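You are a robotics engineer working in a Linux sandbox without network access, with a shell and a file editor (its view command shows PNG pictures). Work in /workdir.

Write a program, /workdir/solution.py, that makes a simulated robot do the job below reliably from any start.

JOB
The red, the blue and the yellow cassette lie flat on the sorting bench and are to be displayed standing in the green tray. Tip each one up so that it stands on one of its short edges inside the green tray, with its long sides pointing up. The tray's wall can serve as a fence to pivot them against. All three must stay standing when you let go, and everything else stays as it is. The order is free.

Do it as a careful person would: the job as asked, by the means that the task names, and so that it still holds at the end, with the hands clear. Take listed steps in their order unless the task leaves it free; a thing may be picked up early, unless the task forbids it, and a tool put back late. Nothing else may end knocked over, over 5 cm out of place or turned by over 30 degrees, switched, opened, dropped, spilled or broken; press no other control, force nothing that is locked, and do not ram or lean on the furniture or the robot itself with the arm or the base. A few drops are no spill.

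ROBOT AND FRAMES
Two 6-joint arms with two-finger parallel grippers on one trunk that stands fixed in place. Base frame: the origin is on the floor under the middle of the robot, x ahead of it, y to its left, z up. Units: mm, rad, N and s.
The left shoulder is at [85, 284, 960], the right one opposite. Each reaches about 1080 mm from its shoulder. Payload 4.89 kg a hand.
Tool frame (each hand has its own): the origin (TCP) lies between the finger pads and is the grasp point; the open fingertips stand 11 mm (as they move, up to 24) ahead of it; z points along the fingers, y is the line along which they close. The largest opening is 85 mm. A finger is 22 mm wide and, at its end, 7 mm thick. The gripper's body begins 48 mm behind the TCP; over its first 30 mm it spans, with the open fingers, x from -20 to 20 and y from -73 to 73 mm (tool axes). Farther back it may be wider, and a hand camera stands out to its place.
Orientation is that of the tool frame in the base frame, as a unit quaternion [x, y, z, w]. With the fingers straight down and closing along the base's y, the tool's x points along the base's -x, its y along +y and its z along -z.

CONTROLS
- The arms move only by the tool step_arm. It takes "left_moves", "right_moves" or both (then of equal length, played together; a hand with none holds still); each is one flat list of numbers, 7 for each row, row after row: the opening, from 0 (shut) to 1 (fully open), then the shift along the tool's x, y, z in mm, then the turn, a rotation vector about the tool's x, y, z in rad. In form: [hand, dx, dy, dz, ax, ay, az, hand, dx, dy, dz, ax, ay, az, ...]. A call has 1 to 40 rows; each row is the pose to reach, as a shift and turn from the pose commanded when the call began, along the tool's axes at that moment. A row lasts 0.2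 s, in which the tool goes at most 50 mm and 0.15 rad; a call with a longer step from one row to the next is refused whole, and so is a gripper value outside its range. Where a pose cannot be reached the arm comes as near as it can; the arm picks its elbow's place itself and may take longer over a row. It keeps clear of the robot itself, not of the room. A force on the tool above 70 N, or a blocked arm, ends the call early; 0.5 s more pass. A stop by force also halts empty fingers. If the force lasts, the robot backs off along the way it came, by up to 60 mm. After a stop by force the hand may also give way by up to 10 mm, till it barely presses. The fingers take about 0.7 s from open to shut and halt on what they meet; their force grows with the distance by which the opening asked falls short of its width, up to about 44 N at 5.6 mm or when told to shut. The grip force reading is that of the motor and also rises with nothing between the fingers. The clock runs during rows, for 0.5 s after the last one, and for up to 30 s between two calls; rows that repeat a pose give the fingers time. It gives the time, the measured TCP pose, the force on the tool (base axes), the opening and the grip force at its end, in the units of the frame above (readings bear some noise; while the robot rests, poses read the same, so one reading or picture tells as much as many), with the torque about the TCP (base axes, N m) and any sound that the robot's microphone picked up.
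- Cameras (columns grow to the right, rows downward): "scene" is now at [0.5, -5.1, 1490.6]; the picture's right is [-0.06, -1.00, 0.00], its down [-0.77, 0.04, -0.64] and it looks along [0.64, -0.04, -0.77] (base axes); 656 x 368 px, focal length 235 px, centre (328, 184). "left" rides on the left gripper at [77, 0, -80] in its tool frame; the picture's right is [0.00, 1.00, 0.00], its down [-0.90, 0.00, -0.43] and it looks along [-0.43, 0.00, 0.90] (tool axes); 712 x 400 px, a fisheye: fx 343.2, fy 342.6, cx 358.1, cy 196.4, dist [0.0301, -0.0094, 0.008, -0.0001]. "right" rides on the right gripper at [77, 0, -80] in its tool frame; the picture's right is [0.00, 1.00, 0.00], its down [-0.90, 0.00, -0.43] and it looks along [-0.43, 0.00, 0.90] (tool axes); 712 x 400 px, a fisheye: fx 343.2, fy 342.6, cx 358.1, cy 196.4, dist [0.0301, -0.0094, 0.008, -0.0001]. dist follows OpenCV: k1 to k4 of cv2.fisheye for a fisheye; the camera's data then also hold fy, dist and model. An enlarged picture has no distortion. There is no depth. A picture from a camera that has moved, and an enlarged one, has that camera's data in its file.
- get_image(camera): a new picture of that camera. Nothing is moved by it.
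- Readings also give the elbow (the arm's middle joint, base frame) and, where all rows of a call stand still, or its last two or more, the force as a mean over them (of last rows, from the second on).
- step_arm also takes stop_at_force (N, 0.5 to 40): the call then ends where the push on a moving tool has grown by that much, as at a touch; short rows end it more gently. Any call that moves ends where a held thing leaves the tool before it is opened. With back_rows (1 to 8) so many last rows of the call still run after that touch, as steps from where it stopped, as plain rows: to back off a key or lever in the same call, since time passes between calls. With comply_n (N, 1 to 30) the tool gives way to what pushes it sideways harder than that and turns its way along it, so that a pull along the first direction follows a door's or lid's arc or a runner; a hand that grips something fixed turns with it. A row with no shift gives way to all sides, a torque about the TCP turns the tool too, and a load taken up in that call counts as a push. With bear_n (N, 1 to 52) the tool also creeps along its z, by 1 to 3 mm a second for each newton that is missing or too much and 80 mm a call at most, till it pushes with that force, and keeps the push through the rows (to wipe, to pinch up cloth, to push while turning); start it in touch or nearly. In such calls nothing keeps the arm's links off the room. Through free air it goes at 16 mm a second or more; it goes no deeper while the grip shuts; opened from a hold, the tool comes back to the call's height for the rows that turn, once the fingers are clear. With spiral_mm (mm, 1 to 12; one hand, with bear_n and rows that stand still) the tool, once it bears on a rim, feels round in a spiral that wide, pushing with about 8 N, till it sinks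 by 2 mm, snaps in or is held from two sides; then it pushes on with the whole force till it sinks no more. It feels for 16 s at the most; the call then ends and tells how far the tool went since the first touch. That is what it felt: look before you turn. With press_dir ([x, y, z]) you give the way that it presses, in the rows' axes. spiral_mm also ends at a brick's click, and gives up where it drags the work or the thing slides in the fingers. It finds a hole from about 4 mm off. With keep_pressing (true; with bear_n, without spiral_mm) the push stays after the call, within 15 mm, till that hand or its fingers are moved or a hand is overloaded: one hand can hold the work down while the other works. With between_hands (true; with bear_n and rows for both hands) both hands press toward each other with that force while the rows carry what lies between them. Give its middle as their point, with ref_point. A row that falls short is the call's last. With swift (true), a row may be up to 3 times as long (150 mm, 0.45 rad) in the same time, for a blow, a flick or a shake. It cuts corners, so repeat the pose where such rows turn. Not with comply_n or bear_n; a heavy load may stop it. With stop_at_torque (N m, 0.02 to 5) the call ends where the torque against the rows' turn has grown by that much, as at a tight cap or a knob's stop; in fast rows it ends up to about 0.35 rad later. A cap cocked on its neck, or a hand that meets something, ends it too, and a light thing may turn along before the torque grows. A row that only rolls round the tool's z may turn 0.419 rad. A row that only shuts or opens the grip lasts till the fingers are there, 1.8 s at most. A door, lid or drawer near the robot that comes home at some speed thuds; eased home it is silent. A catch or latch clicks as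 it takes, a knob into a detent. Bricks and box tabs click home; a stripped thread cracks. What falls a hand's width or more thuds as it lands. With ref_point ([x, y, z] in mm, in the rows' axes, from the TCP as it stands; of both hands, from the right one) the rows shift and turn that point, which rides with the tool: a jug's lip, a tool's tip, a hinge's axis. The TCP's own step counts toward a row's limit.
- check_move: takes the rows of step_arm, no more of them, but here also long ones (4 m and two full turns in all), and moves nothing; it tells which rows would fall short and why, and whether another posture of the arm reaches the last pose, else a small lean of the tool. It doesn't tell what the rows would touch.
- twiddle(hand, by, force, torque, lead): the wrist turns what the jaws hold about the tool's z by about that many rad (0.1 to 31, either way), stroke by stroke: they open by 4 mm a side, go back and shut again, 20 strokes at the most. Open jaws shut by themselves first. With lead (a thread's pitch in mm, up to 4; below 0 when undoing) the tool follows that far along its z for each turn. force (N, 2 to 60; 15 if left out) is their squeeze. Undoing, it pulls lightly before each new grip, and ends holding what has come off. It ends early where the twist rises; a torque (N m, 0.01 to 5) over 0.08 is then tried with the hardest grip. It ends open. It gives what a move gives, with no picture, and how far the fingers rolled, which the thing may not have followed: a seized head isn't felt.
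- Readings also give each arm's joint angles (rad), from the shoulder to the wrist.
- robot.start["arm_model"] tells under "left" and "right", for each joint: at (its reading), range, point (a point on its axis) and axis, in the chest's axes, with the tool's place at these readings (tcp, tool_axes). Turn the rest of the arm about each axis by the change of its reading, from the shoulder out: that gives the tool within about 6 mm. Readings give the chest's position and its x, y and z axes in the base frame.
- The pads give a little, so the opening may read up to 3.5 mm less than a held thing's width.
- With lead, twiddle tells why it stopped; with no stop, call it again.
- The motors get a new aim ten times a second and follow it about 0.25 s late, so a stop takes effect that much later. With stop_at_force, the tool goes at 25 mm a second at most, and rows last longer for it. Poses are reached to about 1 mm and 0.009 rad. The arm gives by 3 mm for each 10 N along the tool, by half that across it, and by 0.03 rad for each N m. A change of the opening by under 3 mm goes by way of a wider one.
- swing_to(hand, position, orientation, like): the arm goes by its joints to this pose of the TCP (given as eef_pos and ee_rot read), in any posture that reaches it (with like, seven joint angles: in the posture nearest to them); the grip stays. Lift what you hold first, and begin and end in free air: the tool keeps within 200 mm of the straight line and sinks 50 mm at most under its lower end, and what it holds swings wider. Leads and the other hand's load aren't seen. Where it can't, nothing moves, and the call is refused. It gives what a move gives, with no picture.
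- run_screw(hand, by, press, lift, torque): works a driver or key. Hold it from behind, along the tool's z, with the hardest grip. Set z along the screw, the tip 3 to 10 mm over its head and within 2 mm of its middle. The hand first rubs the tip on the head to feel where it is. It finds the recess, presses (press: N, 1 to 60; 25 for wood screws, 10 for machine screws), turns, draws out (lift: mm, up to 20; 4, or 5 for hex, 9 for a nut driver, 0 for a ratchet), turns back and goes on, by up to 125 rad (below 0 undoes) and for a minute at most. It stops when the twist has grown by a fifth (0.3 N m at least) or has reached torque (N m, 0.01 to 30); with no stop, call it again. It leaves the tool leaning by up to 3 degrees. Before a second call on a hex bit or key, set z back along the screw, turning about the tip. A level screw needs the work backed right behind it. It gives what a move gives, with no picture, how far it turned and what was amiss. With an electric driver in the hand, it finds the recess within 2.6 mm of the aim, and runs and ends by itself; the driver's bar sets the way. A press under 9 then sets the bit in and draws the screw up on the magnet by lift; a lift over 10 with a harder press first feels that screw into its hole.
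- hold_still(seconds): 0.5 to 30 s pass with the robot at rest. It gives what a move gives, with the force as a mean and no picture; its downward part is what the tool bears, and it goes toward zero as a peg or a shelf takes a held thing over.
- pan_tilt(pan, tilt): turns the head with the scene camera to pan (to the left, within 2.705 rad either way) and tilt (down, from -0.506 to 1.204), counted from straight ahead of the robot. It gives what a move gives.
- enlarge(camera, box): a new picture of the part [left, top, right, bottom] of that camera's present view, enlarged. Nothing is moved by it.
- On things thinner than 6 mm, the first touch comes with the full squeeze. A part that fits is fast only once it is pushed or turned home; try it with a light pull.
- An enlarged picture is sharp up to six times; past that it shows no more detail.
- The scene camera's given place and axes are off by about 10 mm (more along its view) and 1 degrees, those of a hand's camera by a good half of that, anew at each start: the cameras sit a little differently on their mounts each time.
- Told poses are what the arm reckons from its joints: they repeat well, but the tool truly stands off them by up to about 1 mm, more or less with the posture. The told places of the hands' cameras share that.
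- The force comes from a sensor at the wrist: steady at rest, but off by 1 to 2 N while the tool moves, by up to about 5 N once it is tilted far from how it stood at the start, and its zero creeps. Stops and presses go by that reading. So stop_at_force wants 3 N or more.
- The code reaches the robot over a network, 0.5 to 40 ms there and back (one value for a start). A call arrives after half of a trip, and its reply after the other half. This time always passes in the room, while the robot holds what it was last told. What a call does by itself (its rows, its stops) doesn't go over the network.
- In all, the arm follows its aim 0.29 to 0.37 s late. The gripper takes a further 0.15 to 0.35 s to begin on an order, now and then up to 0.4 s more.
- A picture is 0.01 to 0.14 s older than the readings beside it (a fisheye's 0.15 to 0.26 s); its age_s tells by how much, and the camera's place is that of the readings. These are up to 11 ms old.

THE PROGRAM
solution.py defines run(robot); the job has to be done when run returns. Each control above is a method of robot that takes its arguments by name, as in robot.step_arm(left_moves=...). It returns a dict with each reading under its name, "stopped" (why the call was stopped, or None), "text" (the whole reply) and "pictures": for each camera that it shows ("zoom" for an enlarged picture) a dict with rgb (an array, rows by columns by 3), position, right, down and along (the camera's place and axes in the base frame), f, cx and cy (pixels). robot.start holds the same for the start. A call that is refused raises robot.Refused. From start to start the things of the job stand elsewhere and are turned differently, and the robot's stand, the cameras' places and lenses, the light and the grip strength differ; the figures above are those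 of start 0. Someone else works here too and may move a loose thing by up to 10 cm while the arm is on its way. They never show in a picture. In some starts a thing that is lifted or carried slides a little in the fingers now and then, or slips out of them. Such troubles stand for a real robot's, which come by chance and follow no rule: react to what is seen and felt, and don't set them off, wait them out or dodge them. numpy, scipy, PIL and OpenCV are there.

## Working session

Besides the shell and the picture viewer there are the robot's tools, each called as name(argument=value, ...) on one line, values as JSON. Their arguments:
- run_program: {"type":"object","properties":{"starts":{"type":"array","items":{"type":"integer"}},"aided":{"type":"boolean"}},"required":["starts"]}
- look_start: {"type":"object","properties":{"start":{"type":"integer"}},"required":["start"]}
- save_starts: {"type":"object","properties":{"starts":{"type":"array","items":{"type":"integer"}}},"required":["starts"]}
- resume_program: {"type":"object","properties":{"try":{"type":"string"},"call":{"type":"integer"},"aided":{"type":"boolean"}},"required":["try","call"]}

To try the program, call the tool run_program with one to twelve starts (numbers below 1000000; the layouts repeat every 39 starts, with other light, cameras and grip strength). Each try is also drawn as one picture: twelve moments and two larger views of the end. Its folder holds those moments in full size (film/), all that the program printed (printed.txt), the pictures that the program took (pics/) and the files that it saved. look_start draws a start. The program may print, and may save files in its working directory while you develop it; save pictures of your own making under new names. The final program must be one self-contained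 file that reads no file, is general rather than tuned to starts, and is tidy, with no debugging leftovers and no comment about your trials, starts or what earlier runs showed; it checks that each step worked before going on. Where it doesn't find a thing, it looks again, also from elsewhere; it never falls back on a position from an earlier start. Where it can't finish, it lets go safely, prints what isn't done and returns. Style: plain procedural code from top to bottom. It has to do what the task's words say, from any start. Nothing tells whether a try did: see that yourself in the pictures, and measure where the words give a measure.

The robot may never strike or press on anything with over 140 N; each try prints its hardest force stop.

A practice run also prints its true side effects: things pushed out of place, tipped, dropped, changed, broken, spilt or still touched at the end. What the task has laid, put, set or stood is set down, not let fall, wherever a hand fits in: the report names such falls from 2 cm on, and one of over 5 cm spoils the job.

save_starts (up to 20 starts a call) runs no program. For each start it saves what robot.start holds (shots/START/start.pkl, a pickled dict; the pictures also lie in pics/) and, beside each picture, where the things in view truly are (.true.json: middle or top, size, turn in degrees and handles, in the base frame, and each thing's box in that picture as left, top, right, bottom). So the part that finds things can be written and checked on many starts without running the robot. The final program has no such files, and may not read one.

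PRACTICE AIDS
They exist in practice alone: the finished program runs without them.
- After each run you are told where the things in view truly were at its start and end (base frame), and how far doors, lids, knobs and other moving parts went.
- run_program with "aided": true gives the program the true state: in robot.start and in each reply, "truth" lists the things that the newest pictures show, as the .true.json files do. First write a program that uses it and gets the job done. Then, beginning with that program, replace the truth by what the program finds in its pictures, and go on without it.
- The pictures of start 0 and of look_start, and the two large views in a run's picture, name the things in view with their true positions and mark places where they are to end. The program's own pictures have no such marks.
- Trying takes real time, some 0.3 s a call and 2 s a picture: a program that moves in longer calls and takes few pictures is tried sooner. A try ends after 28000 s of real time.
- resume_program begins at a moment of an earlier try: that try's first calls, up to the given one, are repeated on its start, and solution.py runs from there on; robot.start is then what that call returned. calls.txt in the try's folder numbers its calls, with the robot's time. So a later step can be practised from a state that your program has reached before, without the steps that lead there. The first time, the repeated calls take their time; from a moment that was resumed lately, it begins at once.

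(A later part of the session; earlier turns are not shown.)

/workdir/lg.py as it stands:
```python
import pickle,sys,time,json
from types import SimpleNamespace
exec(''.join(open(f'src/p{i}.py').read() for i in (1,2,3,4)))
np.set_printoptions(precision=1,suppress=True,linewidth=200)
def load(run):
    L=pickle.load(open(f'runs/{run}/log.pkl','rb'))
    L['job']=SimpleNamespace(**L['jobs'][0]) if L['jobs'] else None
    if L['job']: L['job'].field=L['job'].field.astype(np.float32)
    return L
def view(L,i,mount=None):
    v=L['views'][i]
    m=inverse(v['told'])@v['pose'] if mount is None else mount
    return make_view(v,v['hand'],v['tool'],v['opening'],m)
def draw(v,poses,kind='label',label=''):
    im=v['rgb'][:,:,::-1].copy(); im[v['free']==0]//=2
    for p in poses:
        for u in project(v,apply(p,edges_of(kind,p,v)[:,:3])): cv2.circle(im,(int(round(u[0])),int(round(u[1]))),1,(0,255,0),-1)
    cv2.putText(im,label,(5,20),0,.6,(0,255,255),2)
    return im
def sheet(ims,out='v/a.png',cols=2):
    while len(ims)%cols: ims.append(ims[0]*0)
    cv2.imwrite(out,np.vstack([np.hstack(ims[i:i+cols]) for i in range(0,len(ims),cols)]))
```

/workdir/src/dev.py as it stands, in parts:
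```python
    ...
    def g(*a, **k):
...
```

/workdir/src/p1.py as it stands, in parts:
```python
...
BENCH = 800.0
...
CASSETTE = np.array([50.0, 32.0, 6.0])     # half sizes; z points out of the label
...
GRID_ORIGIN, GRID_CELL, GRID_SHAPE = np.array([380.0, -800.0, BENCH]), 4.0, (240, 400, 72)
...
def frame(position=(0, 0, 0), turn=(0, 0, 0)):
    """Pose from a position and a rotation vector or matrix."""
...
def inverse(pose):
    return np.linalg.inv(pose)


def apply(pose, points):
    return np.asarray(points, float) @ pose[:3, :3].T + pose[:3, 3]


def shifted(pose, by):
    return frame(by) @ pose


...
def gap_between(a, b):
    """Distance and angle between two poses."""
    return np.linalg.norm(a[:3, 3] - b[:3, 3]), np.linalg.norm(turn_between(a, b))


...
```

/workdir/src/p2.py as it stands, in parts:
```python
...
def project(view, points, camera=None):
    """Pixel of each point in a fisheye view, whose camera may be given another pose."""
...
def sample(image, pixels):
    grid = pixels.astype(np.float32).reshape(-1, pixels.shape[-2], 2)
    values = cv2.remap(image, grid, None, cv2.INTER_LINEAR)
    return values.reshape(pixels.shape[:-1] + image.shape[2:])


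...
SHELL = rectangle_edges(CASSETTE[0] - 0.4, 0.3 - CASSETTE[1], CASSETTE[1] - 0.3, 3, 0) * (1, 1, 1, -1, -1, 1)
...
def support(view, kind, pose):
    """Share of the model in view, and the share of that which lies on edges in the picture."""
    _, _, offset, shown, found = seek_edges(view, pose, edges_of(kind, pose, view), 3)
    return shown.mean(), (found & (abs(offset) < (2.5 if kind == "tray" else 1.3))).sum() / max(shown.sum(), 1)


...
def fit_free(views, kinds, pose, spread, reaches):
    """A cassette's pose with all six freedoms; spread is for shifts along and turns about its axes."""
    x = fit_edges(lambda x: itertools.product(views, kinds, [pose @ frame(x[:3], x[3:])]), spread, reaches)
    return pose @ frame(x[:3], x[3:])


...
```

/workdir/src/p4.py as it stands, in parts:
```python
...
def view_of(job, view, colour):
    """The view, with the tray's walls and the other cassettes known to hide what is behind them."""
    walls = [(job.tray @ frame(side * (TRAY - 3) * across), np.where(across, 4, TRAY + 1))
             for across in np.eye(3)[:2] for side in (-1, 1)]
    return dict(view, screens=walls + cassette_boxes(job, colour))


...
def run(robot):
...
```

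run_program(starts=[0,2,7,9,10,11,12,13], aided=true)

```text
start 0: the program ran to its end; ended at 213 s after 216 calls; force stops 0; side effects: none; picture: runs/018_start0/film.png
truly, at the start (base frame, mm): cassette middle [729.0, 489.0, 806.0], turned -68.0 degrees; sell tray top [701.0, 20.0, 804.0], turned -75.0 degrees; cassette middle [757.0, -252.0, 806.0], turned -153.0 degrees; cassette middle [903.0, 26.0, 806.0], turned -83.0 degrees; tray middle [701.0, 20.0, 825.0], turned -75.0 degrees; hinged disc case lid middle [934.0, 430.0, 809.0], turned to -0.0 degrees (shut 0.0, open 120.0); hinged disc case middle [935.0, 430.0, 804.0], turned -90.0 degrees; battery tester contact slider middle [937.0, -275.0, 837.0], slid to 0.0 (shut 0.0, open 13.0); battery middle [900.0, -390.0, 825.0], turned -33.0 degrees; battery middle [900.0, -426.0, 825.0], turned -56.0 degrees
truly, at the end (base frame, mm): cassette middle [744.0, 255.0, 850.0], turned -159.0 degrees; sell tray top [701.0, 20.0, 804.0], turned -75.0 degrees; cassette middle [801.0, -216.0, 850.0], turned -56.0 degrees; cassette middle [767.0, -12.0, 810.0], turned -70.0 degrees; sponge middle [950.0, -540.0, 816.0]; battery middle [900.0, -462.0, 825.0], turned -47.0 degrees; battery middle [940.0, -462.0, 825.0], turned -23.0 degrees; battery middle [900.0, -426.0, 825.0], turned -56.0 degrees; battery middle [940.0, -426.0, 825.0], turned -59.0 degrees; candlestick middle [1100.0, -440.0, 877.0], turned -90.0 degrees; battery middle [900.0, -390.0, 825.0], turned -33.0 degrees; battery middle [940.0, -390.0, 825.0], turned -71.0 degrees; battery tester contact slider middle [937.0, -275.0, 837.0], slid to 0.0 (shut 0.0, open 13.0)
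truly, parts that move: hinged disc case lid turns from 0 (shut) to 120 (open) degrees: -0 at the start, -0 to -0 on the way, -0 at the end; battery tester contact slider slides from 0 (shut) to 13 (open) mm: 0 at the start, 0 to 0 on the way, 0 at the end; disc cleaner crank turns from 0 (shut) to 360 (open) degrees: 0 at the start, 0 to 0 on the way, 0 at the end; disc cleaner lid turns from 0 (shut) to 100 (open) degrees: -0 at the start, -0 to -0 on the way, -0 at the end; cassette rewinder lid turns from 0 (shut) to 100 (open) degrees: -0 at the start, -0 to -0 on the way, -0 at the end; cassette rewinder crank turns from 0 (shut) to 360 (open) degrees: 0 at the start, 0 to 0 on the way, 0 at the end; music box lid turns from 0 (shut) to 100 (open) degrees: -0 at the start, -0 to -0 on the way, -0 at the end; music box crank turns from 0 (shut) to 360 (open) degrees: 0 at the start, 0 to 0 on the way, 0 at the end
[([744.0, 255.0, 850.0], 90), ([801.0, -216.0, 850.0], 90), ([767.0, -12.0, 810.0], 0)]
survey3 pick-y pick-b pick-r survey2

start 2: the program ran to its end; ended at 242 s after 230 calls; force stops 0; side effects: none; picture: runs/018_start2/film.png
truly, at the start (base frame, mm): cassette middle [768.0, 247.0, 806.0], turned 143.0 degrees; sell tray top [740.0, -42.0, 804.0], turned 95.0 degrees; cassette middle [816.0, -424.0, 806.0], turned 104.0 degrees; cassette middle [955.0, -42.0, 806.0], turned 7.0 degrees; tray middle [740.0, -42.0, 825.0], turned 95.0 degrees; battery tester contact slider middle [937.0, -325.0, 837.0], slid to 0.0 (shut 0.0, open 13.0); battery middle [900.0, -440.0, 825.0], turned -33.0 degrees; battery middle [900.0, -476.0, 825.0], turned -56.0 degrees; battery tester middle [960.0, -290.0, 825.0], turned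 -90.0 degrees; battery middle [940.0, -440.0, 825.0], turned -71.0 degrees; battery middle [900.0, -512.0, 825.0], turned -47.0 degrees
truly, at the end (base frame, mm): cassette middle [808.0, -73.0, 836.0], turned -83.0 degrees; sell tray top [740.0, -42.0, 804.0], turned 95.0 degrees; cassette middle [789.0, -185.0, 858.0], turned 94.0 degrees; cassette middle [864.0, -13.0, 850.0], turned -102.0 degrees; sponge middle [950.0, -590.0, 816.0]; battery middle [900.0, -512.0, 825.0], turned -47.0 degrees; battery middle [940.0, -512.0, 825.0], turned -23.0 degrees; battery middle [900.0, -476.0, 825.0], turned -56.0 degrees; battery middle [940.0, -476.0, 825.0], turned -59.0 degrees; battery middle [900.0, -440.0, 825.0], turned -33.0 degrees; battery middle [940.0, -440.0, 825.0], turned -71.0 degrees; candlestick middle [1100.0, -490.0, 877.0], turned -90.0 degrees; battery tester contact slider middle [937.0, -325.0, 837.0], slid to 0.0 (shut 0.0, open 13.0); china owl middle [1130.0, -360.0, 854.0], turned -90.0 degrees; book middle [1272.0, -499.0, 866.0], turned 3.0 degrees; battery tester middle [960.0, -290.0, 825.0], turned -90.0 degrees
truly, parts that move: battery tester contact slider slides from 0 (shut) to 13 (open) mm: 0 at the start, 0 to 0 on the way, 0 at the end; disc cleaner lid turns from 0 (shut) to 100 (open) degrees: -0 at the start, -0 to -0 on the way, -0 at the end; disc cleaner crank turns from 0 (shut) to 360 (open) degrees: 0 at the start, 0 to 0 on the way, 0 at the end; hinged disc case lid turns from 0 (shut) to 120 (open) degrees: -0 at the start, -0 to -0 on the way, -0 at the end; cassette rewinder lid turns from 0 (shut) to 100 (open) degrees: -0 at the start, -0 to -0 on the way, -0 at the end; cassette rewinder crank turns from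 0 (shut) to 360 (open) degrees: 0 at the start, 0 to 0 on the way, 0 at the end; music box lid turns from 0 (shut) to 100 (open) degrees: -0 at the start, -0 to -0 on the way, -0 at the end; music box crank turns from 0 (shut) to 360 (open) degrees: 0 at the start, 0 to 0 on the way, 0 at the end
[([808.0, -73.0, 836.0], 90), ([789.0, -185.0, 858.0], 90), ([864.0, -13.0, 850.0], 90)]
survey3 pick-y pick-b DROP pick-r survey1

start 7: the program ran to its end; ended at 208 s after 216 calls; force stops 0; side effects: none; picture: runs/018_start7/film.png
truly, at the start (base frame, mm): cassette middle [713.0, 492.0, 806.0], turned 148.0 degrees; sell tray top [702.0, 26.0, 804.0], turned -155.0 degrees; cassette middle [761.0, -211.0, 806.0], turned 180.0 degrees; cassette middle [921.0, -23.0, 806.0], turned -82.0 degrees; tray middle [702.0, 26.0, 825.0], turned -155.0 degrees
truly, at the end (base frame, mm): cassette middle [712.0, 242.0, 850.0], turned 120.0 degrees; sell tray top [702.0, 26.0, 804.0], turned -155.0 degrees; cassette middle [761.0, -209.0, 806.0], turned 180.0 degrees; cassette middle [685.0, 74.0, 810.0], turned -155.0 degrees; sponge middle [950.0, -540.0, 816.0]; battery middle [900.0, -462.0, 825.0], turned -47.0 degrees; battery middle [940.0, -462.0, 825.0], turned -23.0 degrees; battery middle [900.0, -426.0, 825.0], turned -56.0 degrees; battery middle [940.0, -426.0, 825.0], turned -59.0 degrees; candlestick middle [1100.0, -440.0, 877.0], turned -90.0 degrees; battery middle [900.0, -390.0, 825.0], turned -33.0 degrees; battery middle [940.0, -390.0, 825.0], turned -71.0 degrees; battery tester contact slider middle [937.0, -275.0, 837.0], slid to 0.0 (shut 0.0, open 13.0)
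truly, parts that move: hinged disc case lid turns from 0 (shut) to 120 (open) degrees: -0 at the start, -0 to -0 on the way, -0 at the end; disc cleaner crank turns from 0 (shut) to 360 (open) degrees: 0 at the start, 0 to 0 on the way, 0 at the end; disc cleaner lid turns from 0 (shut) to 100 (open) degrees: -0 at the start, -0 to -0 on the way, -0 at the end; cassette rewinder lid turns from 0 (shut) to 100 (open) degrees: -0 at the start, -0 to -0 on the way, -0 at the end; cassette rewinder crank turns from 0 (shut) to 360 (open) degrees: 0 at the start, 0 to 0 on the way, 0 at the end; mantel clock winding key turns from 0 (shut) to 360 (open) degrees: 0 at the start, 0 to 0 on the way, 0 at the end; battery tester contact slider slides from 0 (shut) to 13 (open) mm: 0 at the start, 0 to 0 on the way, 0 at the end; music box lid turns from 0 (shut) to 100 (open) degrees: -0 at the start, -0 to -0 on the way, -0 at the end
[([712.0, 242.0, 850.0], 90), ([761.0, -209.0, 806.0], 0), ([685.0, 74.0, 810.0], 180)]
survey3 pick-y pick-b pick-r survey2

start 9: the program ran to its end; ended at 203 s after 204 calls; force stops 0; side effects: none; picture: runs/018_start9/film.png
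truly, at the start (base frame, mm): cassette middle [810.0, 399.0, 806.0], turned 160.0 degrees; sell tray top [833.0, -30.0, 804.0], turned -92.0 degrees; cassette middle [815.0, -315.0, 806.0], turned -132.0 degrees; cassette middle [1032.0, -155.0, 806.0], turned -116.0 degrees; tray middle [833.0, -30.0, 825.0], turned -92.0 degrees; battery tester contact slider middle [987.0, -325.0, 837.0], slid to 0.0 (shut 0.0, open 13.0); battery middle [950.0, -440.0, 825.0], turned -33.0 degrees
truly, at the end (base frame, mm): cassette middle [848.0, -66.0, 817.0], turned -58.0 degrees; sell tray top [833.0, -31.0, 804.0], turned -92.0 degrees; cassette middle [861.0, 19.0, 810.0], turned 79.0 degrees; cassette middle [1032.0, -155.0, 806.0], turned -116.0 degrees; sponge middle [1000.0, -590.0, 816.0]; battery middle [950.0, -512.0, 825.0], turned -47.0 degrees; battery middle [990.0, -512.0, 825.0], turned -23.0 degrees; battery middle [950.0, -476.0, 825.0], turned -56.0 degrees; battery middle [990.0, -476.0, 825.0], turned -59.0 degrees; battery middle [950.0, -440.0, 825.0], turned -33.0 degrees; battery middle [990.0, -440.0, 825.0], turned -71.0 degrees; candlestick middle [1150.0, -490.0, 877.0], turned -90.0 degrees; battery tester contact slider middle [987.0, -325.0, 837.0], slid to 0.0 (shut 0.0, open 13.0); battery tester middle [1010.0, -290.0, 825.0], turned -90.0 degrees
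truly, parts that move: battery tester contact slider slides from 0 (shut) to 13 (open) mm: 0 at the start, 0 to 0 on the way, 0 at the end; disc cleaner lid turns from 0 (shut) to 100 (open) degrees: -0 at the start, -0 to -0 on the way, -0 at the end; hinged disc case lid turns from 0 (shut) to 120 (open) degrees: -0 at the start, -0 to -0 on the way, -0 at the end; disc cleaner crank turns from 0 (shut) to 360 (open) degrees: 0 at the start, 0 to 0 on the way, 0 at the end; cassette rewinder lid turns from 0 (shut) to 100 (open) degrees: -0 at the start, -0 to -0 on the way, -0 at the end; cassette rewinder crank turns from 0 (shut) to 360 (open) degrees: 0 at the start, 0 to 0 on the way, 0 at the end; mantel clock winding key turns from 0 (shut) to 360 (open) degrees: 0 at the start, 0 to 0 on the way, 0 at the end; music box lid turns from 0 (shut) to 100 (open) degrees: -0 at the start, -0 to -0 on the way, -0 at the end
[([848.0, -66.0, 817.0], 7), ([861.0, 19.0, 810.0], 180), ([1032.0, -155.0, 806.0], 0)]
survey3 pick-b pick-r survey2

start 10: the program ran to its end; ended at 197 s after 200 calls; force stops 0; side effects: none; picture: runs/018_start10/film.png
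truly, at the start (base frame, mm): cassette middle [768.0, 471.0, 806.0], turned 144.0 degrees; sell tray top [771.0, -151.0, 804.0], turned -93.0 degrees; cassette middle [686.0, -355.0, 806.0], turned 102.0 degrees; cassette middle [950.0, -141.0, 806.0], turned 7.0 degrees; tray middle [771.0, -151.0, 825.0], turned -93.0 degrees; hinged disc case lid middle [934.0, 380.0, 809.0], turned to -0.0 degrees (shut 0.0, open 120.0); cassette rewinder lid middle [977.0, 120.0, 879.0], turned to -0.0 degrees (shut 0.0, open 100.0); hinged disc case middle [935.0, 380.0, 804.0], turned -90.0 degrees; cassette rewinder middle [980.0, 120.0, 837.0], turned -90.0 degrees; battery tester contact slider middle [937.0, -325.0, 837.0], slid to 0.0 (shut 0.0, open 13.0); battery middle [900.0, -440.0, 825.0], turned -33.0 degrees
truly, at the end (base frame, mm): cassette middle [789.0, 253.0, 806.0], turned -124.0 degrees; sell tray top [771.0, -151.0, 804.0], turned -93.0 degrees; cassette middle [798.0, -148.0, 854.0], turned -175.0 degrees; cassette middle [950.0, -141.0, 806.0], turned 7.0 degrees; sponge middle [950.0, -590.0, 816.0]; battery middle [900.0, -512.0, 825.0], turned -47.0 degrees; battery middle [940.0, -512.0, 825.0], turned -23.0 degrees; battery middle [900.0, -476.0, 825.0], turned -56.0 degrees; battery middle [940.0, -476.0, 825.0], turned -59.0 degrees; battery middle [900.0, -440.0, 825.0], turned -33.0 degrees; battery middle [940.0, -440.0, 825.0], turned -71.0 degrees; candlestick middle [1100.0, -490.0, 877.0], turned -90.0 degrees; battery tester contact slider middle [937.0, -325.0, 837.0], slid to 0.0 (shut 0.0, open 13.0); china owl middle [1130.0, -360.0, 854.0], turned -90.0 degrees; book middle [1272.0, -499.0, 866.0], turned 3.0 degrees; battery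 tester middle [960.0, -290.0, 825.0], turned -90.0 degrees
truly, parts that move: hinged disc case lid turns from 0 (shut) to 120 (open) degrees: -0 at the start, -0 to -0 on the way, -0 at the end; cassette rewinder lid turns from 0 (shut) to 100 (open) degrees: -0 at the start, -0 to -0 on the way, -0 at the end; battery tester contact slider slides from 0 (shut) to 13 (open) mm: 0 at the start, 0 to 0 on the way, 0 at the end; disc cleaner lid turns from 0 (shut) to 100 (open) degrees: -0 at the start, -0 to -0 on the way, -0 at the end; disc cleaner crank turns from 0 (shut) to 360 (open) degrees: 0 at the start, 0 to 0 on the way, 0 at the end; cassette rewinder crank turns from 0 (shut) to 360 (open) degrees: 0 at the start, 0 to 0 on the way, 0 at the end; mantel clock winding key turns from 0 (shut) to 360 (open) degrees: 0 at the start, 0 to 0 on the way, 0 at the end; music box lid turns from 0 (shut) to 100 (open) degrees: -0 at the start, -0 to -0 on the way, -0 at the end
[([789.0, 253.0, 806.0], 180), ([798.0, -148.0, 854.0], 90), ([950.0, -141.0, 806.0], 0)]
survey3 pick-b pick-r survey2

start 11: the program ran to its end; ended at 227 s after 221 calls; force stops 0; side effects: none; picture: runs/018_start11/film.png
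truly, at the start (base frame, mm): cassette middle [761.0, 560.0, 806.0], turned 124.0 degrees; sell tray top [695.0, 249.0, 804.0], turned 81.0 degrees; cassette middle [811.0, -164.0, 806.0], turned 170.0 degrees; cassette middle [893.0, -45.0, 806.0], turned 119.0 degrees; tray middle [695.0, 249.0, 825.0], turned 81.0 degrees; hinged disc case lid middle [934.0, 480.0, 809.0], turned to -0.0 degrees (shut 0.0, open 120.0)
truly, at the end (base frame, mm): cassette middle [716.0, 476.0, 850.0], turned -36.0 degrees; sell tray top [695.0, 249.0, 804.0], turned 81.0 degrees; cassette middle [780.0, 19.0, 850.0], turned -155.0 degrees; cassette middle [915.0, 50.0, 806.0], turned 121.0 degrees; sponge middle [950.0, -490.0, 816.0]; battery middle [900.0, -412.0, 825.0], turned -47.0 degrees; battery middle [940.0, -412.0, 825.0], turned -23.0 degrees; battery middle [900.0, -376.0, 825.0], turned -56.0 degrees; battery middle [940.0, -376.0, 825.0], turned -59.0 degrees; candlestick middle [1100.0, -390.0, 877.0], turned -90.0 degrees; battery middle [900.0, -340.0, 825.0], turned -33.0 degrees; battery middle [940.0, -340.0, 825.0], turned -71.0 degrees
truly, parts that move: hinged disc case lid turns from 0 (shut) to 120 (open) degrees: -0 at the start, -0 to -0 on the way, -0 at the end; disc cleaner crank turns from 0 (shut) to 360 (open) degrees: 0 at the start, 0 to 0 on the way, 0 at the end; disc cleaner lid turns from 0 (shut) to 100 (open) degrees: -0 at the start, -0 to -0 on the way, -0 at the end; cassette rewinder lid turns from 0 (shut) to 100 (open) degrees: -0 at the start, -0 to -0 on the way, -0 at the end; cassette rewinder crank turns from 0 (shut) to 360 (open) degrees: 0 at the start, 0 to 0 on the way, 0 at the end; battery tester contact slider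 slides from 0 (shut) to 13 (open) mm: 0 at the start, 0 to 0 on the way, 0 at the end; mantel clock winding key turns from 0 (shut) to 360 (open) degrees: 0 at the start, 0 to 0 on the way, 0 at the end; music box crank turns from 0 (shut) to 360 (open) degrees: 0 at the start, 0 to 0 on the way, 0 at the end
[([716.0, 476.0, 850.0], 90), ([780.0, 19.0, 850.0], 90), ([915.0, 50.0, 806.0], 0)]
survey3 NOPICK-y pick-b pick-r survey3

start 12: the program ran to its end; ended at 225 s after 217 calls; force stops 0; side effects: tape on the floor; picture: runs/018_start12/film.png
truly, at the start (base frame, mm): cassette middle [640.0, 355.0, 806.0], turned -173.0 degrees; sell tray top [725.0, 124.0, 804.0], turned 177.0 degrees; cassette middle [660.0, -146.0, 806.0], turned 102.0 degrees; cassette middle [825.0, -150.0, 806.0], turned 143.0 degrees; tray middle [725.0, 124.0, 825.0], turned 177.0 degrees; battery middle [900.0, -340.0, 825.0], turned -33.0 degrees; battery middle [900.0, -376.0, 825.0], turned -56.0 degrees; battery tester contact slider middle [937.0, -225.0, 837.0], slid to 0.0 (shut 0.0, open 13.0); battery middle [900.0, -412.0, 825.0], turned -47.0 degrees
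truly, at the end (base frame, mm): sell tray top [725.0, 124.0, 804.0], turned 177.0 degrees; cassette middle [677.0, -47.0, 850.0], turned 149.0 degrees; cassette middle [842.0, -238.0, 806.0], turned 145.0 degrees; sponge middle [950.0, -490.0, 816.0]; battery middle [900.0, -412.0, 825.0], turned -47.0 degrees; battery middle [940.0, -412.0, 825.0], turned -23.0 degrees; battery middle [900.0, -376.0, 825.0], turned -56.0 degrees; battery middle [940.0, -376.0, 825.0], turned -59.0 degrees; candlestick middle [1100.0, -390.0, 877.0], turned -90.0 degrees; battery middle [900.0, -340.0, 825.0], turned -33.0 degrees; battery middle [940.0, -340.0, 825.0], turned -71.0 degrees
truly, parts that move: battery tester contact slider slides from 0 (shut) to 13 (open) mm: 0 at the start, 0 to 0 on the way, 0 at the end; hinged disc case lid turns from 0 (shut) to 120 (open) degrees: -0 at the start, -0 to -0 on the way, -0 at the end; disc cleaner crank turns from 0 (shut) to 360 (open) degrees: 0 at the start, 0 to 0 on the way, 0 at the end; disc cleaner lid turns from 0 (shut) to 100 (open) degrees: -0 at the start, -0 to -0 on the way, -0 at the end; cassette rewinder lid turns from 0 (shut) to 100 (open) degrees: -0 at the start, -0 to -0 on the way, -0 at the end; cassette rewinder crank turns from 0 (shut) to 360 (open) degrees: 0 at the start, 0 to 0 on the way, 0 at the end; mantel clock winding key turns from 0 (shut) to 360 (open) degrees: 0 at the start, 0 to 0 on the way, 0 at the end; music box crank turns from 0 (shut) to 360 (open) degrees: 0 at the start, 0 to 0 on the way, 0 at the end
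[([1137.0, 380.0, 6.0], 0), ([677.0, -47.0, 850.0], 90), ([842.0, -238.0, 806.0], 0)]
survey3 NOPICK-y pick-b pick-r survey1

start 13: the program ran to its end; ended at 200 s after 202 calls; force stops 0; side effects: none; picture: runs/018_start13/film.png
truly, at the start (base frame, mm): cassette middle [642.0, 366.0, 806.0], turned 98.0 degrees; sell tray top [755.0, 143.0, 804.0], turned 95.0 degrees; cassette middle [677.0, -226.0, 806.0], turned 32.0 degrees; cassette middle [957.0, -48.0, 806.0], turned -164.0 degrees; tray middle [755.0, 143.0, 825.0], turned 95.0 degrees; battery middle [900.0, -340.0, 825.0], turned -33.0 degrees; battery tester contact slider middle [937.0, -225.0, 837.0], slid to 0.0 (shut 0.0, open 13.0); battery middle [900.0, -376.0, 825.0], turned -56.0 degrees; battery middle [900.0, -412.0, 825.0], turned -47.0 degrees; battery middle [940.0, -340.0, 825.0], turned -71.0 degrees; battery middle [940.0, -376.0, 825.0], turned -59.0 degrees; battery tester middle [960.0, -190.0, 825.0], turned -90.0 degrees; battery middle [940.0, -412.0, 825.0], turned -23.0 degrees; cassette rewinder lid middle [977.0, 220.0, 879.0], turned to -0.0 degrees (shut 0.0, open 100.0)
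truly, at the end (base frame, mm): cassette middle [655.0, 402.0, 806.0], turned 105.0 degrees; sell tray top [755.0, 143.0, 804.0], turned 95.0 degrees; cassette middle [697.0, 152.0, 810.0], turned 92.0 degrees; cassette middle [957.0, -48.0, 806.0], turned -164.0 degrees; sponge middle [950.0, -490.0, 816.0]; battery middle [900.0, -412.0, 825.0], turned -47.0 degrees; battery middle [940.0, -412.0, 825.0], turned -23.0 degrees; battery middle [900.0, -376.0, 825.0], turned -56.0 degrees; battery middle [940.0, -376.0, 825.0], turned -59.0 degrees; candlestick middle [1100.0, -390.0, 877.0], turned -90.0 degrees; battery middle [900.0, -340.0, 825.0], turned -33.0 degrees; battery middle [940.0, -340.0, 825.0], turned -71.0 degrees
truly, parts that move: battery tester contact slider slides from 0 (shut) to 13 (open) mm: 0 at the start, 0 to 0 on the way, 0 at the end; cassette rewinder lid turns from 0 (shut) to 100 (open) degrees: -0 at the start, -0 to -0 on the way, -0 at the end; hinged disc case lid turns from 0 (shut) to 120 (open) degrees: -0 at the start, -0 to -0 on the way, -0 at the end; disc cleaner crank turns from 0 (shut) to 360 (open) degrees: 0 at the start, 0 to 0 on the way, 0 at the end; disc cleaner lid turns from 0 (shut) to 100 (open) degrees: -0 at the start, -0 to -0 on the way, -0 at the end; cassette rewinder crank turns from 0 (shut) to 360 (open) degrees: 0 at the start, 0 to 0 on the way, 0 at the end; mantel clock winding key turns from 0 (shut) to 360 (open) degrees: 0 at the start, 0 to 0 on the way, 0 at the end; music box crank turns from 0 (shut) to 360 (open) degrees: 0 at the start, 0 to 0 on the way, 0 at the end
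[([655.0, 402.0, 806.0], 0), ([697.0, 152.0, 810.0], 180), ([957.0, -48.0, 806.0], 0)]
survey3 pick-b pick-r survey3
```

```bash
cd /workdir; f() { sed "s/, ('t'[^)]*)//; s/stopped in row/row/; s/the force on the tool changed.*got//" | cut -c1-240; }; cat runs/018_start12/log.txt | f; python3 - <<'E'
from lg import *
L=load('018_start12'); job=L['job']
b=np.argwhere(job.bench)*4+GRID_ORIGIN[:2]; print(b.min(0),b.max(0))
ims=[draw(view(L,i),[],'label',str(i)) for i in (1,len(L['views'])-25)]
sheet(ims)
E
```

```text
[0] survey from view 0
[84] survey {'yellow': '<825.5,-152.3,806.0 yaw143 xz0.0 zz1.00>', 'blue': '<659.9,-145.8,806.0 yaw102 xz0.0 zz1.00>', 'red': '<638.3,355.6,806.0 yaw-173 xz0.0 zz1.00>'} <724.1,121.8,825.0 yaw-2 xz0.0 zz1.00> [array([ 2.1, -3.5, -0.4]), arr
[84] plan_grasp  yellow -> (right,<802.4,-134.8,821.8 yaw-37 xz45.0 zz-0.71>,26.0)
[89] look #26 right <788.3,-124.4,885.0 yaw-38 xz44.7 zz-0.71> 85.2 [('c', [640.0, 355.0, 806.0], -173.0, 0), ('c', [660.0, -146.0, 806.0], 102.0, 0), ('c', [825.0, -150.0, 806.0], 143.0, 0)]
[89] find_near   yellow -> <823.7,-152.2,807.4 yaw143 xz0.1 zz1.00>
[89] sight  yellow -> True
[89] approach  right yellow <802.4,-134.8,821.8 yaw-37 xz45.0 zz-0.71> -> <800.7,-134.7,821.8 yaw-37 xz45.0 zz-0.71>
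[99] pick  yellow right <802.4,-134.8,821.8 yaw-37 xz45.0 zz-0.71> -> None
[99] plan_grasp  blue -> (right,<665.7,-174.2,821.8 yaw102 xz45.0 zz-0.71>,26.0)
[104] look #27 right <669.9,-191.6,884.7 yaw102 xz45.3 zz-0.70> 85.2 [('c', [640.0, 355.0, 806.0], -173.0, 0), ('c', [660.0, -146.0, 806.0], 102.0, 0), ('c', [842.0, -238.0, 806.0], 145.0, 0)]
[104] find_near   blue -> <662.0,-148.5,808.0 yaw102 xz-0.5 zz1.00>
[104] sight  blue -> True
[104] approach  right blue <665.7,-174.2,821.8 yaw102 xz45.0 zz-0.71> -> <667.9,-176.9,821.8 yaw102 xz45.0 zz-0.71>
[111] pick  blue right <665.7,-174.2,821.8 yaw102 xz45.0 zz-0.71> -> <9.7,0.0,31.0 yaw0 xz44.9 zz-0.71>
[117] plan_grasp  red -> (left,<667.0,359.4,821.8 yaw-173 xz45.0 zz-0.71>,26.0)
[122] look #28 left <684.5,361.8,884.7 yaw-172 xz45.1 zz-0.71> 85.2 [('c', [640.0, 355.0, 806.0], -173.0, 0), ('c', [677.0, -47.0, 850.0], 149.0, 90), ('c', [842.0, -238.0, 806.0], 145.0, 0)]
[122] find_near   red -> <639.7,356.6,808.4 yaw-172 xz-1.0 zz1.00>
[122] sight  red -> True
[122] approach  left red <667.0,359.4,821.8 yaw-173 xz45.0 zz-0.71> -> <668.4,360.4,821.8 yaw-172 xz45.0 zz-0.71>
[129] pick  red left <667.0,359.4,821.8 yaw-173 xz45.0 zz-0.71> -> <8.9,0.0,32.1 yaw0 xz44.7 zz-0.71>
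[135] survey from view 29
[217] survey {'yellow': '<843.0,-240.2,806.0 yaw144 xz0.0 zz1.00>'} <724.7,121.4,825.0 yaw-2 xz0.0 zz1.00> [array([ 2.1, -3.5, -0.4]), array([-1.5,  1.2, -3.3])]
[ 612. -544.] [1304.  776.]
```

View /workdir/v/a.png

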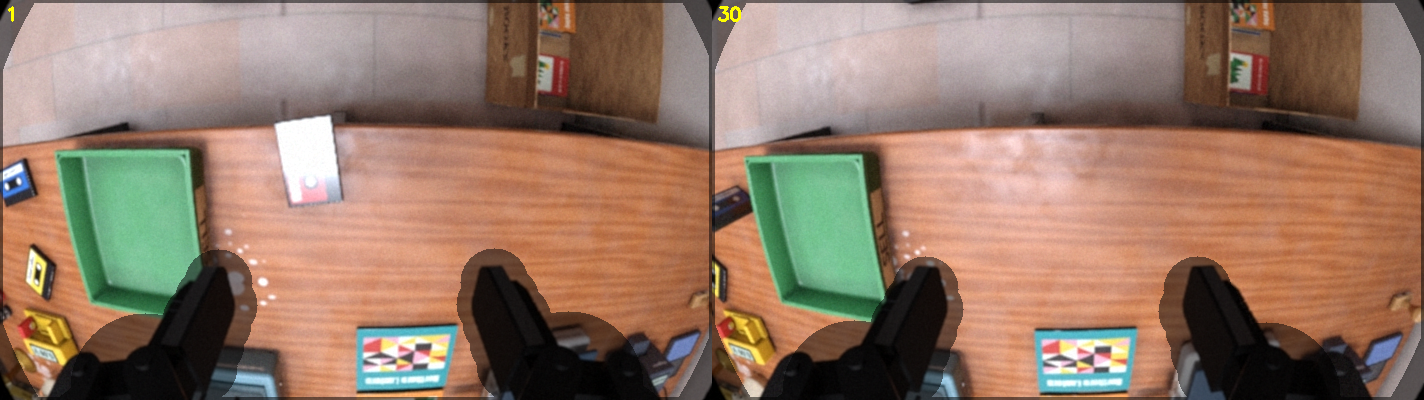

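```bash
cd /workdir; cat > fr.py <<'E'
def darkening(views, points):
    """At each point of a block, the direction in which the views turn darker, summed over the views."""
    field = np.zeros(points.shape, np.float32)
    for view in views:
        pixels = project(view, points)
        bright = sample(cv2.GaussianBlur(view["channels"][..., 0], (0, 0), 1.2), pixels)
        slope = np.stack(np.gradient(bright), -1)
        weight = sample(cv2.erode(view["free"], np.ones((7, 7))), pixels)
        field -= slope * (weight / (np.linalg.norm(slope, axis=-1) + 3 + 0.06 * bright))[..., None]
    return field


def find_resting(views, near, count=24):
    """Cassettes that stand, lean or lie round a point, each as (surety, pose), surest first."""
    cell, reach, border = 3.0, 64, 21
    origin = np.array([near[0] - cell * (reach + border), near[1] - cell * (reach + border), BENCH])
    points = origin + cell * np.moveaxis(np.indices((2 * (reach + border), 2 * (reach + border), 42)), 0, -1)
    field = np.ascontiguousarray(darkening(views, points).transpose(2, 3, 0, 1))
    edges = SHELL[::2]
    tilts = [(0, 0)] + [pair for t in range(15, 91, 15) for pair in ((t, 0), (0, t))]
    guesses = []
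    for yaw, (pitch, roll) in itertools.product(range(0, 360, 10), tilts):
        if yaw >= 180 and (pitch + roll) % 90 == 0:
            continue
        turn = Rotation.from_euler("ZYX", (yaw, pitch, roll), degrees=True).as_matrix()
        pose = frame((cell * border, cell * border, 2 + abs(turn[2]) @ CASSETTE), turn)
        score = np.zeros((2 * reach, 2 * reach), np.float32)
        for (x, y, z), inward in zip(np.rint(apply(pose, edges[:, :3]) / cell).astype(int), edges[:, 3:5] @ turn[:, :2].T):
            score += np.tensordot(inward.astype(np.float32), field[z, :, x:x + 2 * reach, y:y + 2 * reach], 1)
        for _ in range(3):
            x, y = np.unravel_index(np.argmax(score), score.shape)
            guesses.append((score[x, y], shifted(pose, origin + (cell * x, cell * y, 0))))
            score[max(x - 10, 0):x + 11, max(y - 10, 0):y + 11] = 0
    chosen = []
    for _, pose in sorted(guesses, key=lambda guess: -guess[0]):
        if len(chosen) < count and sum(gap_between(pose, other)[0] < 30 for other in chosen) < 3:
            chosen.append(pose)
    fits = []
    for pose in chosen:
        eyes = [apply(inverse(pose), view["pose"][:3, 3]) for view in views]
        good = [view for view, eye in zip(views, eyes) if abs(eye[2]) > 0.25 * np.linalg.norm(eye)
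                and np.linalg.norm(eye) < 520 and support(view, "shell", pose)[0] > 0.5]
        if len(good) > 2:
            pose = fit_free(good, ["shell"], pose, (8, 8, 8, 0.15, 0.15, 0.15), (8, 6, 4, 3, 2))
            fits.append((np.mean(sorted(support(view, "shell", pose)[1] for view in good)[-3:]), pose, len(good)))
    return sorted(fits, key=lambda fit: -fit[0])
E
cat > t21.py <<'E'
from lg import *
exec(open('fr.py').read())
def one(run):
    L=load(run); job=SimpleNamespace(**L['jobs'][-1]); n=len(L['views'])
    idx=range(n-26,n) if run.startswith('018') else range(36,62) if run.endswith('6') else range(195,221)
    job.cassettes={}
    V=[view_of(job,view(L,i,job.mount[L['views'][i]['hand']]),None) for i in idx]
    T={}
    for i in idx:
        for t in L['views'][i]['truth'] or []:
            if t['name']=='cassette' and t['centre'][2]>700: T[tuple(t['centre'])]=t
    s=run
    for c,t in T.items():
        if t['tilt']==0 and c[2]==806: continue
        t0=time.time(); F=find_resting(V,np.array(c)+(40,-50,0))
        true=[(f,np.linalg.norm(f[1][:3,3]-c)) for f in F if np.linalg.norm(f[1][:3,3]-c)<15]
        false=[f for f in F if min(np.linalg.norm(f[1][:3,3]-np.array(o)) for o in T)>=15]
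        s+=f"\n   {c} tilt {t['tilt']} t{time.time()-t0:.0f}: "+(' '.join(f"T {f[0]:.2f} n{f[2]} e{e:.1f} tilt{np.degrees(np.arccos(abs(f[1][2,2]))):.0f}" for f,e in true[:1]))+'  false '+' '.join(f"{f[0]:.2f}@{f[1][:3,3].round()}" for f in false[:2])
    return s
from multiprocessing import Pool
cv2.setNumThreads(1)
with Pool(2) as P:
    for s in P.imap(one,sys.argv[1:] or ['018_start%d'%i for i in (0,2,7,9,10,11,12,13)]+['015_start6','015_start1']): print(s,flush=True)
E
OMP_NUM_THREADS=1 python3 t21.py
```

```text
018_start0
   (744.0, 255.0, 850.0) tilt 90 t6:   false 0.61@[777.  11. 814.] 0.53@[950. 144. 812.]
   (801.0, -216.0, 850.0) tilt 90 t5: T 0.93 n8 e1.1 tilt90  false 0.53@[ 931. -250.  832.] 0.53@[ 931. -250.  833.]
   (767.0, -12.0, 810.0) tilt 0 t5: T 0.82 n8 e1.0 tilt1  false 0.58@[777.  11. 814.] 0.49@[824.   3. 811.]
018_start2
   (808.0, -73.0, 836.0) tilt 90 t6:   false 0.65@[831. -69. 817.] 0.56@[677.  55. 838.]
   (789.0, -185.0, 858.0) tilt 90 t6:   false 0.61@[831. -69. 817.] 0.46@[826. -70. 826.]
   (864.0, -13.0, 850.0) tilt 90 t7:   false 0.61@[831. -69. 817.] 0.47@[778.  59. 836.]
018_start7
   (712.0, 242.0, 850.0) tilt 90 t5:   false 0.55@[717. 130. 834.] 0.50@[693.  98. 809.]
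   (685.0, 74.0, 810.0) tilt 180 t6: T 0.92 n7 e1.1 tilt2  false 0.55@[717. 130. 834.] 0.50@[693.  98. 809.]
018_start9
   (848.0, -66.0, 817.0) tilt 7 t7: T 0.88 n11 e1.4 tilt9  false 0.54@[1023. -151.  823.] 0.44@[860.  35. 823.]
   (861.0, 19.0, 810.0) tilt 180 t7: T 0.71 n9 e1.1 tilt2  false 0.54@[1023. -151.  823.] 0.45@[860.  35. 823.]
018_start10
   (789.0, 253.0, 806.0) tilt 180 t6: T 0.93 n7 e1.4 tilt1  false 0.65@[784. 279. 808.] 0.64@[783. 278. 807.]
   (798.0, -148.0, 854.0) tilt 90 t6:   false 0.60@[727. -19. 802.] 0.53@[720. -49. 838.]
018_start11
   (716.0, 476.0, 850.0) tilt 90 t7:   false 0.70@[916. 439. 809.] 0.53@[948. 250. 812.]
   (780.0, 19.0, 850.0) tilt 90 t6:   false 0.48@[890.  55. 808.] 0.48@[808.  13. 813.]
018_start12
   (677.0, -47.0, 850.0) tilt 90 t5:   false 0.52@[ 839. -215.  809.] 0.51@[ 838. -215.  808.]
018_start13
   (697.0, 152.0, 810.0) tilt 180 t6: T 0.91 n9 e0.5 tilt1  false 0.41@[696. 191. 809.] 0.39@[679. 169. 810.]
015_start6
   (762.0, -301.0, 850.0) tilt 90 t6: T 0.94 n5 e2.3 tilt90  false 0.50@[ 928. -301.  837.] 0.39@[ 930. -298.  830.]
   (744.0, 0.0, 854.0) tilt 90 t7:   false 0.49@[635.  51. 836.] 0.46@[950. 145. 816.]
015_start1
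   (896.0, -49.0, 837.0) tilt 152 t5: T 0.69 n8 e1.0 tilt28  false 0.53@[820. -98. 826.] 0.50@[836. -87. 813.]
   (850.0, -100.0, 810.0) tilt 0 t5:   false 0.52@[836. -88. 813.] 0.50@[ 985. -148.  824.]
   (954.0, -114.0, 810.0) tilt 0 t6: T 0.88 n8 e0.3 tilt2  false 0.52@[836. -87. 813.] 0.50@[ 985. -148.  824.]
```

```bash
cd /workdir; cat > t22.py <<'E'
from lg import *
ims=[]
for run,c in (('018_start0',(744,255,850)),('018_start11',(780,19,850)),('018_start2',(830,-40,845))):
    L=load(run); job=SimpleNamespace(**L['jobs'][-1]); n=len(L['views'])
    V=[view(L,i,job.mount[L['views'][i]['hand']]) for i in range(n-26,n)]
    row=[]
    for v in sorted(V,key=lambda v:np.linalg.norm(v['pose'][:3,3]-c)):
        u=project(v,np.array(c,float))
        if 60<u[0]<650 and 30<u[1]<370 and v['free'][int(u[1]),int(u[0])]:
            im=v['rgb'][:,:,::-1].copy(); im[v['free']==0]//=2
            row.append(cv2.getRectSubPix(im,(170,170),tuple(map(float,u))))
    ims+=(row+[row[0]*0]*8)[:8]
sheet(ims,cols=8)
E
python3 t22.py
```

```text
(no output)
```

View /workdir/v/a.png

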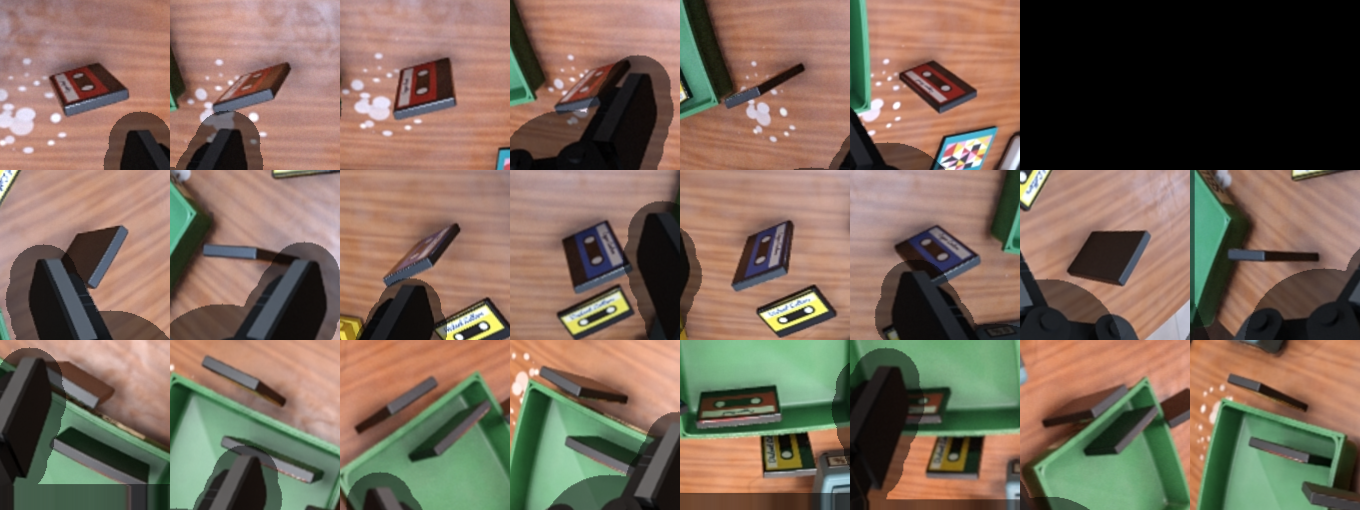

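```bash
cd /workdir; python3 - <<'E'
p=open('fr.py').read()
p=p.replace("""    edges = SHELL[::2]
""","""    edges = np.array([(x, y, side * (CASSETTE[2] - 1), nx, ny, -side) for side in (-1, 1) for x, y, _, nx, ny, _ in SHELL[::3]])
""")
p=p.replace("edges[:, 3:5] @ turn[:, :2].T","edges[:, 3:] @ turn.T")
p=p.replace("""    chosen = []
""","""    chosen = []
    DEBUG[:] = sorted(guesses, key=lambda guess: -guess[0])
""")
p="DEBUG=[]\n"+p
open('fr.py','w').write(p)
p=open('t21.py').read()
p=p.replace("""        s+=f"\\n""","""        rank=[(k,round(float(g[0]))) for k,g in enumerate(DEBUG) if np.linalg.norm(g[1][:3,3]-c)<10 and abs(np.degrees(np.arccos(abs(g[1][2,2])))-min(t['tilt'],180-t['tilt']))<12][:1]
        s+=f"\\n rank{rank} top{DEBUG[0][0]:.0f}""")
open('t21.py','w').write(p)
E
OMP_NUM_THREADS=1 python3 t21.py
```

```text
018_start0
 rank[(0, 419)] top419   (744.0, 255.0, 850.0) tilt 90 t7: T 0.82 n4 e2.0 tilt89  false 0.60@[777.  11. 814.] 0.60@[777.  11. 814.]
 rank[(0, 579)] top579   (801.0, -216.0, 850.0) tilt 90 t6: T 0.89 n6 e1.1 tilt90  false 0.53@[ 931. -250.  832.] 0.50@[ 938. -252.  823.]
 rank[] top580   (767.0, -12.0, 810.0) tilt 0 t6:   false 0.60@[777.  11. 814.] 0.59@[777.  11. 814.]
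018_start2
 rank[(4, 425)] top571   (808.0, -73.0, 836.0) tilt 90 t6: T 0.74 n6 e0.6 tilt89  false 0.59@[831. -68. 815.] 0.52@[831. -69. 815.]
 rank[(918, 193)] top443   (789.0, -185.0, 858.0) tilt 90 t6: T 0.25 n8 e13.9 tilt88  false 0.64@[823. -70. 822.] 0.56@[831. -68. 815.]
 rank[(0, 574)] top574   (864.0, -13.0, 850.0) tilt 90 t6:   false 0.54@[831. -69. 816.] 0.54@[924. 126. 824.]
018_start7
 rank[(1, 400)] top414   (712.0, 242.0, 850.0) tilt 90 t6: T 0.88 n4 e2.4 tilt89  false 0.57@[922. 168. 825.] 0.57@[807.  26. 838.]
 rank[(7, 345)] top400   (685.0, 74.0, 810.0) tilt 180 t6: T 0.93 n7 e1.1 tilt2  false 0.57@[922. 168. 825.] 0.57@[807.  26. 838.]
018_start9
 rank[(46, 329)] top456   (848.0, -66.0, 817.0) tilt 7 t6: T 0.89 n10 e1.6 tilt8  false 0.45@[786.  51. 816.] 0.44@[860.  35. 823.]
 rank[] top459   (861.0, 19.0, 810.0) tilt 180 t5: T 0.75 n10 e7.7 tilt2  false 0.42@[793.  62. 832.] 0.42@[886.  90. 835.]
018_start10
 rank[(0, 487)] top487   (789.0, 253.0, 806.0) tilt 180 t6: T 0.94 n8 e1.3 tilt1  false 0.64@[784. 279. 808.] 0.58@[918. 118. 829.]
 rank[(0, 539)] top539   (798.0, -148.0, 854.0) tilt 90 t6: T 0.85 n6 e1.8 tilt89  false 0.50@[822. -58. 836.] 0.45@[ 953. -174.  837.]
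018_start11
 rank[(8, 270)] top319   (716.0, 476.0, 850.0) tilt 90 t5: T 0.85 n3 e2.2 tilt90  false 0.58@[929. 244. 815.] 0.53@[908. 238. 839.]
 rank[(0, 622)] top622   (780.0, 19.0, 850.0) tilt 90 t5: T 0.97 n9 e2.4 tilt90  false 0.53@[919.  56. 827.] 0.52@[ 936. -203.  823.]
018_start12
 rank[(0, 478)] top478   (677.0, -47.0, 850.0) tilt 90 t5: T 0.84 n6 e2.9 tilt90  false 0.39@[ 869. -203.  822.] 0.37@[ 868. -206.  829.]
018_start13
 rank[(0, 472)] top472   (697.0, 152.0, 810.0) tilt 180 t7: T 0.88 n9 e0.4 tilt1  false 0.47@[914. 214. 833.] 0.38@[778.  27. 834.]
015_start6
 rank[(0, 469)] top469   (762.0, -301.0, 850.0) tilt 90 t7: T 0.90 n7 e2.3 tilt90  false 0.44@[ 939. -265.  818.] 0.42@[ 930. -298.  831.]
 rank[(0, 496)] top496   (744.0, 0.0, 854.0) tilt 90 t6: T 0.84 n10 e3.0 tilt90  false 0.45@[912. 140. 834.] 0.38@[763.  21. 820.]
015_start1
 rank[(75, 301)] top406   (896.0, -49.0, 837.0) tilt 152 t5: T 0.34 n9 e12.5 tilt13  false 0.56@[837. -87. 812.] 0.54@[ 982. -145.  831.]
 rank[] top409   (850.0, -100.0, 810.0) tilt 0 t5:   false 0.59@[837. -87. 812.] 0.51@[813. -88. 836.]
 rank[] top406   (954.0, -114.0, 810.0) tilt 0 t5:   false 0.55@[837. -87. 812.] 0.53@[814. -88. 837.]
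```

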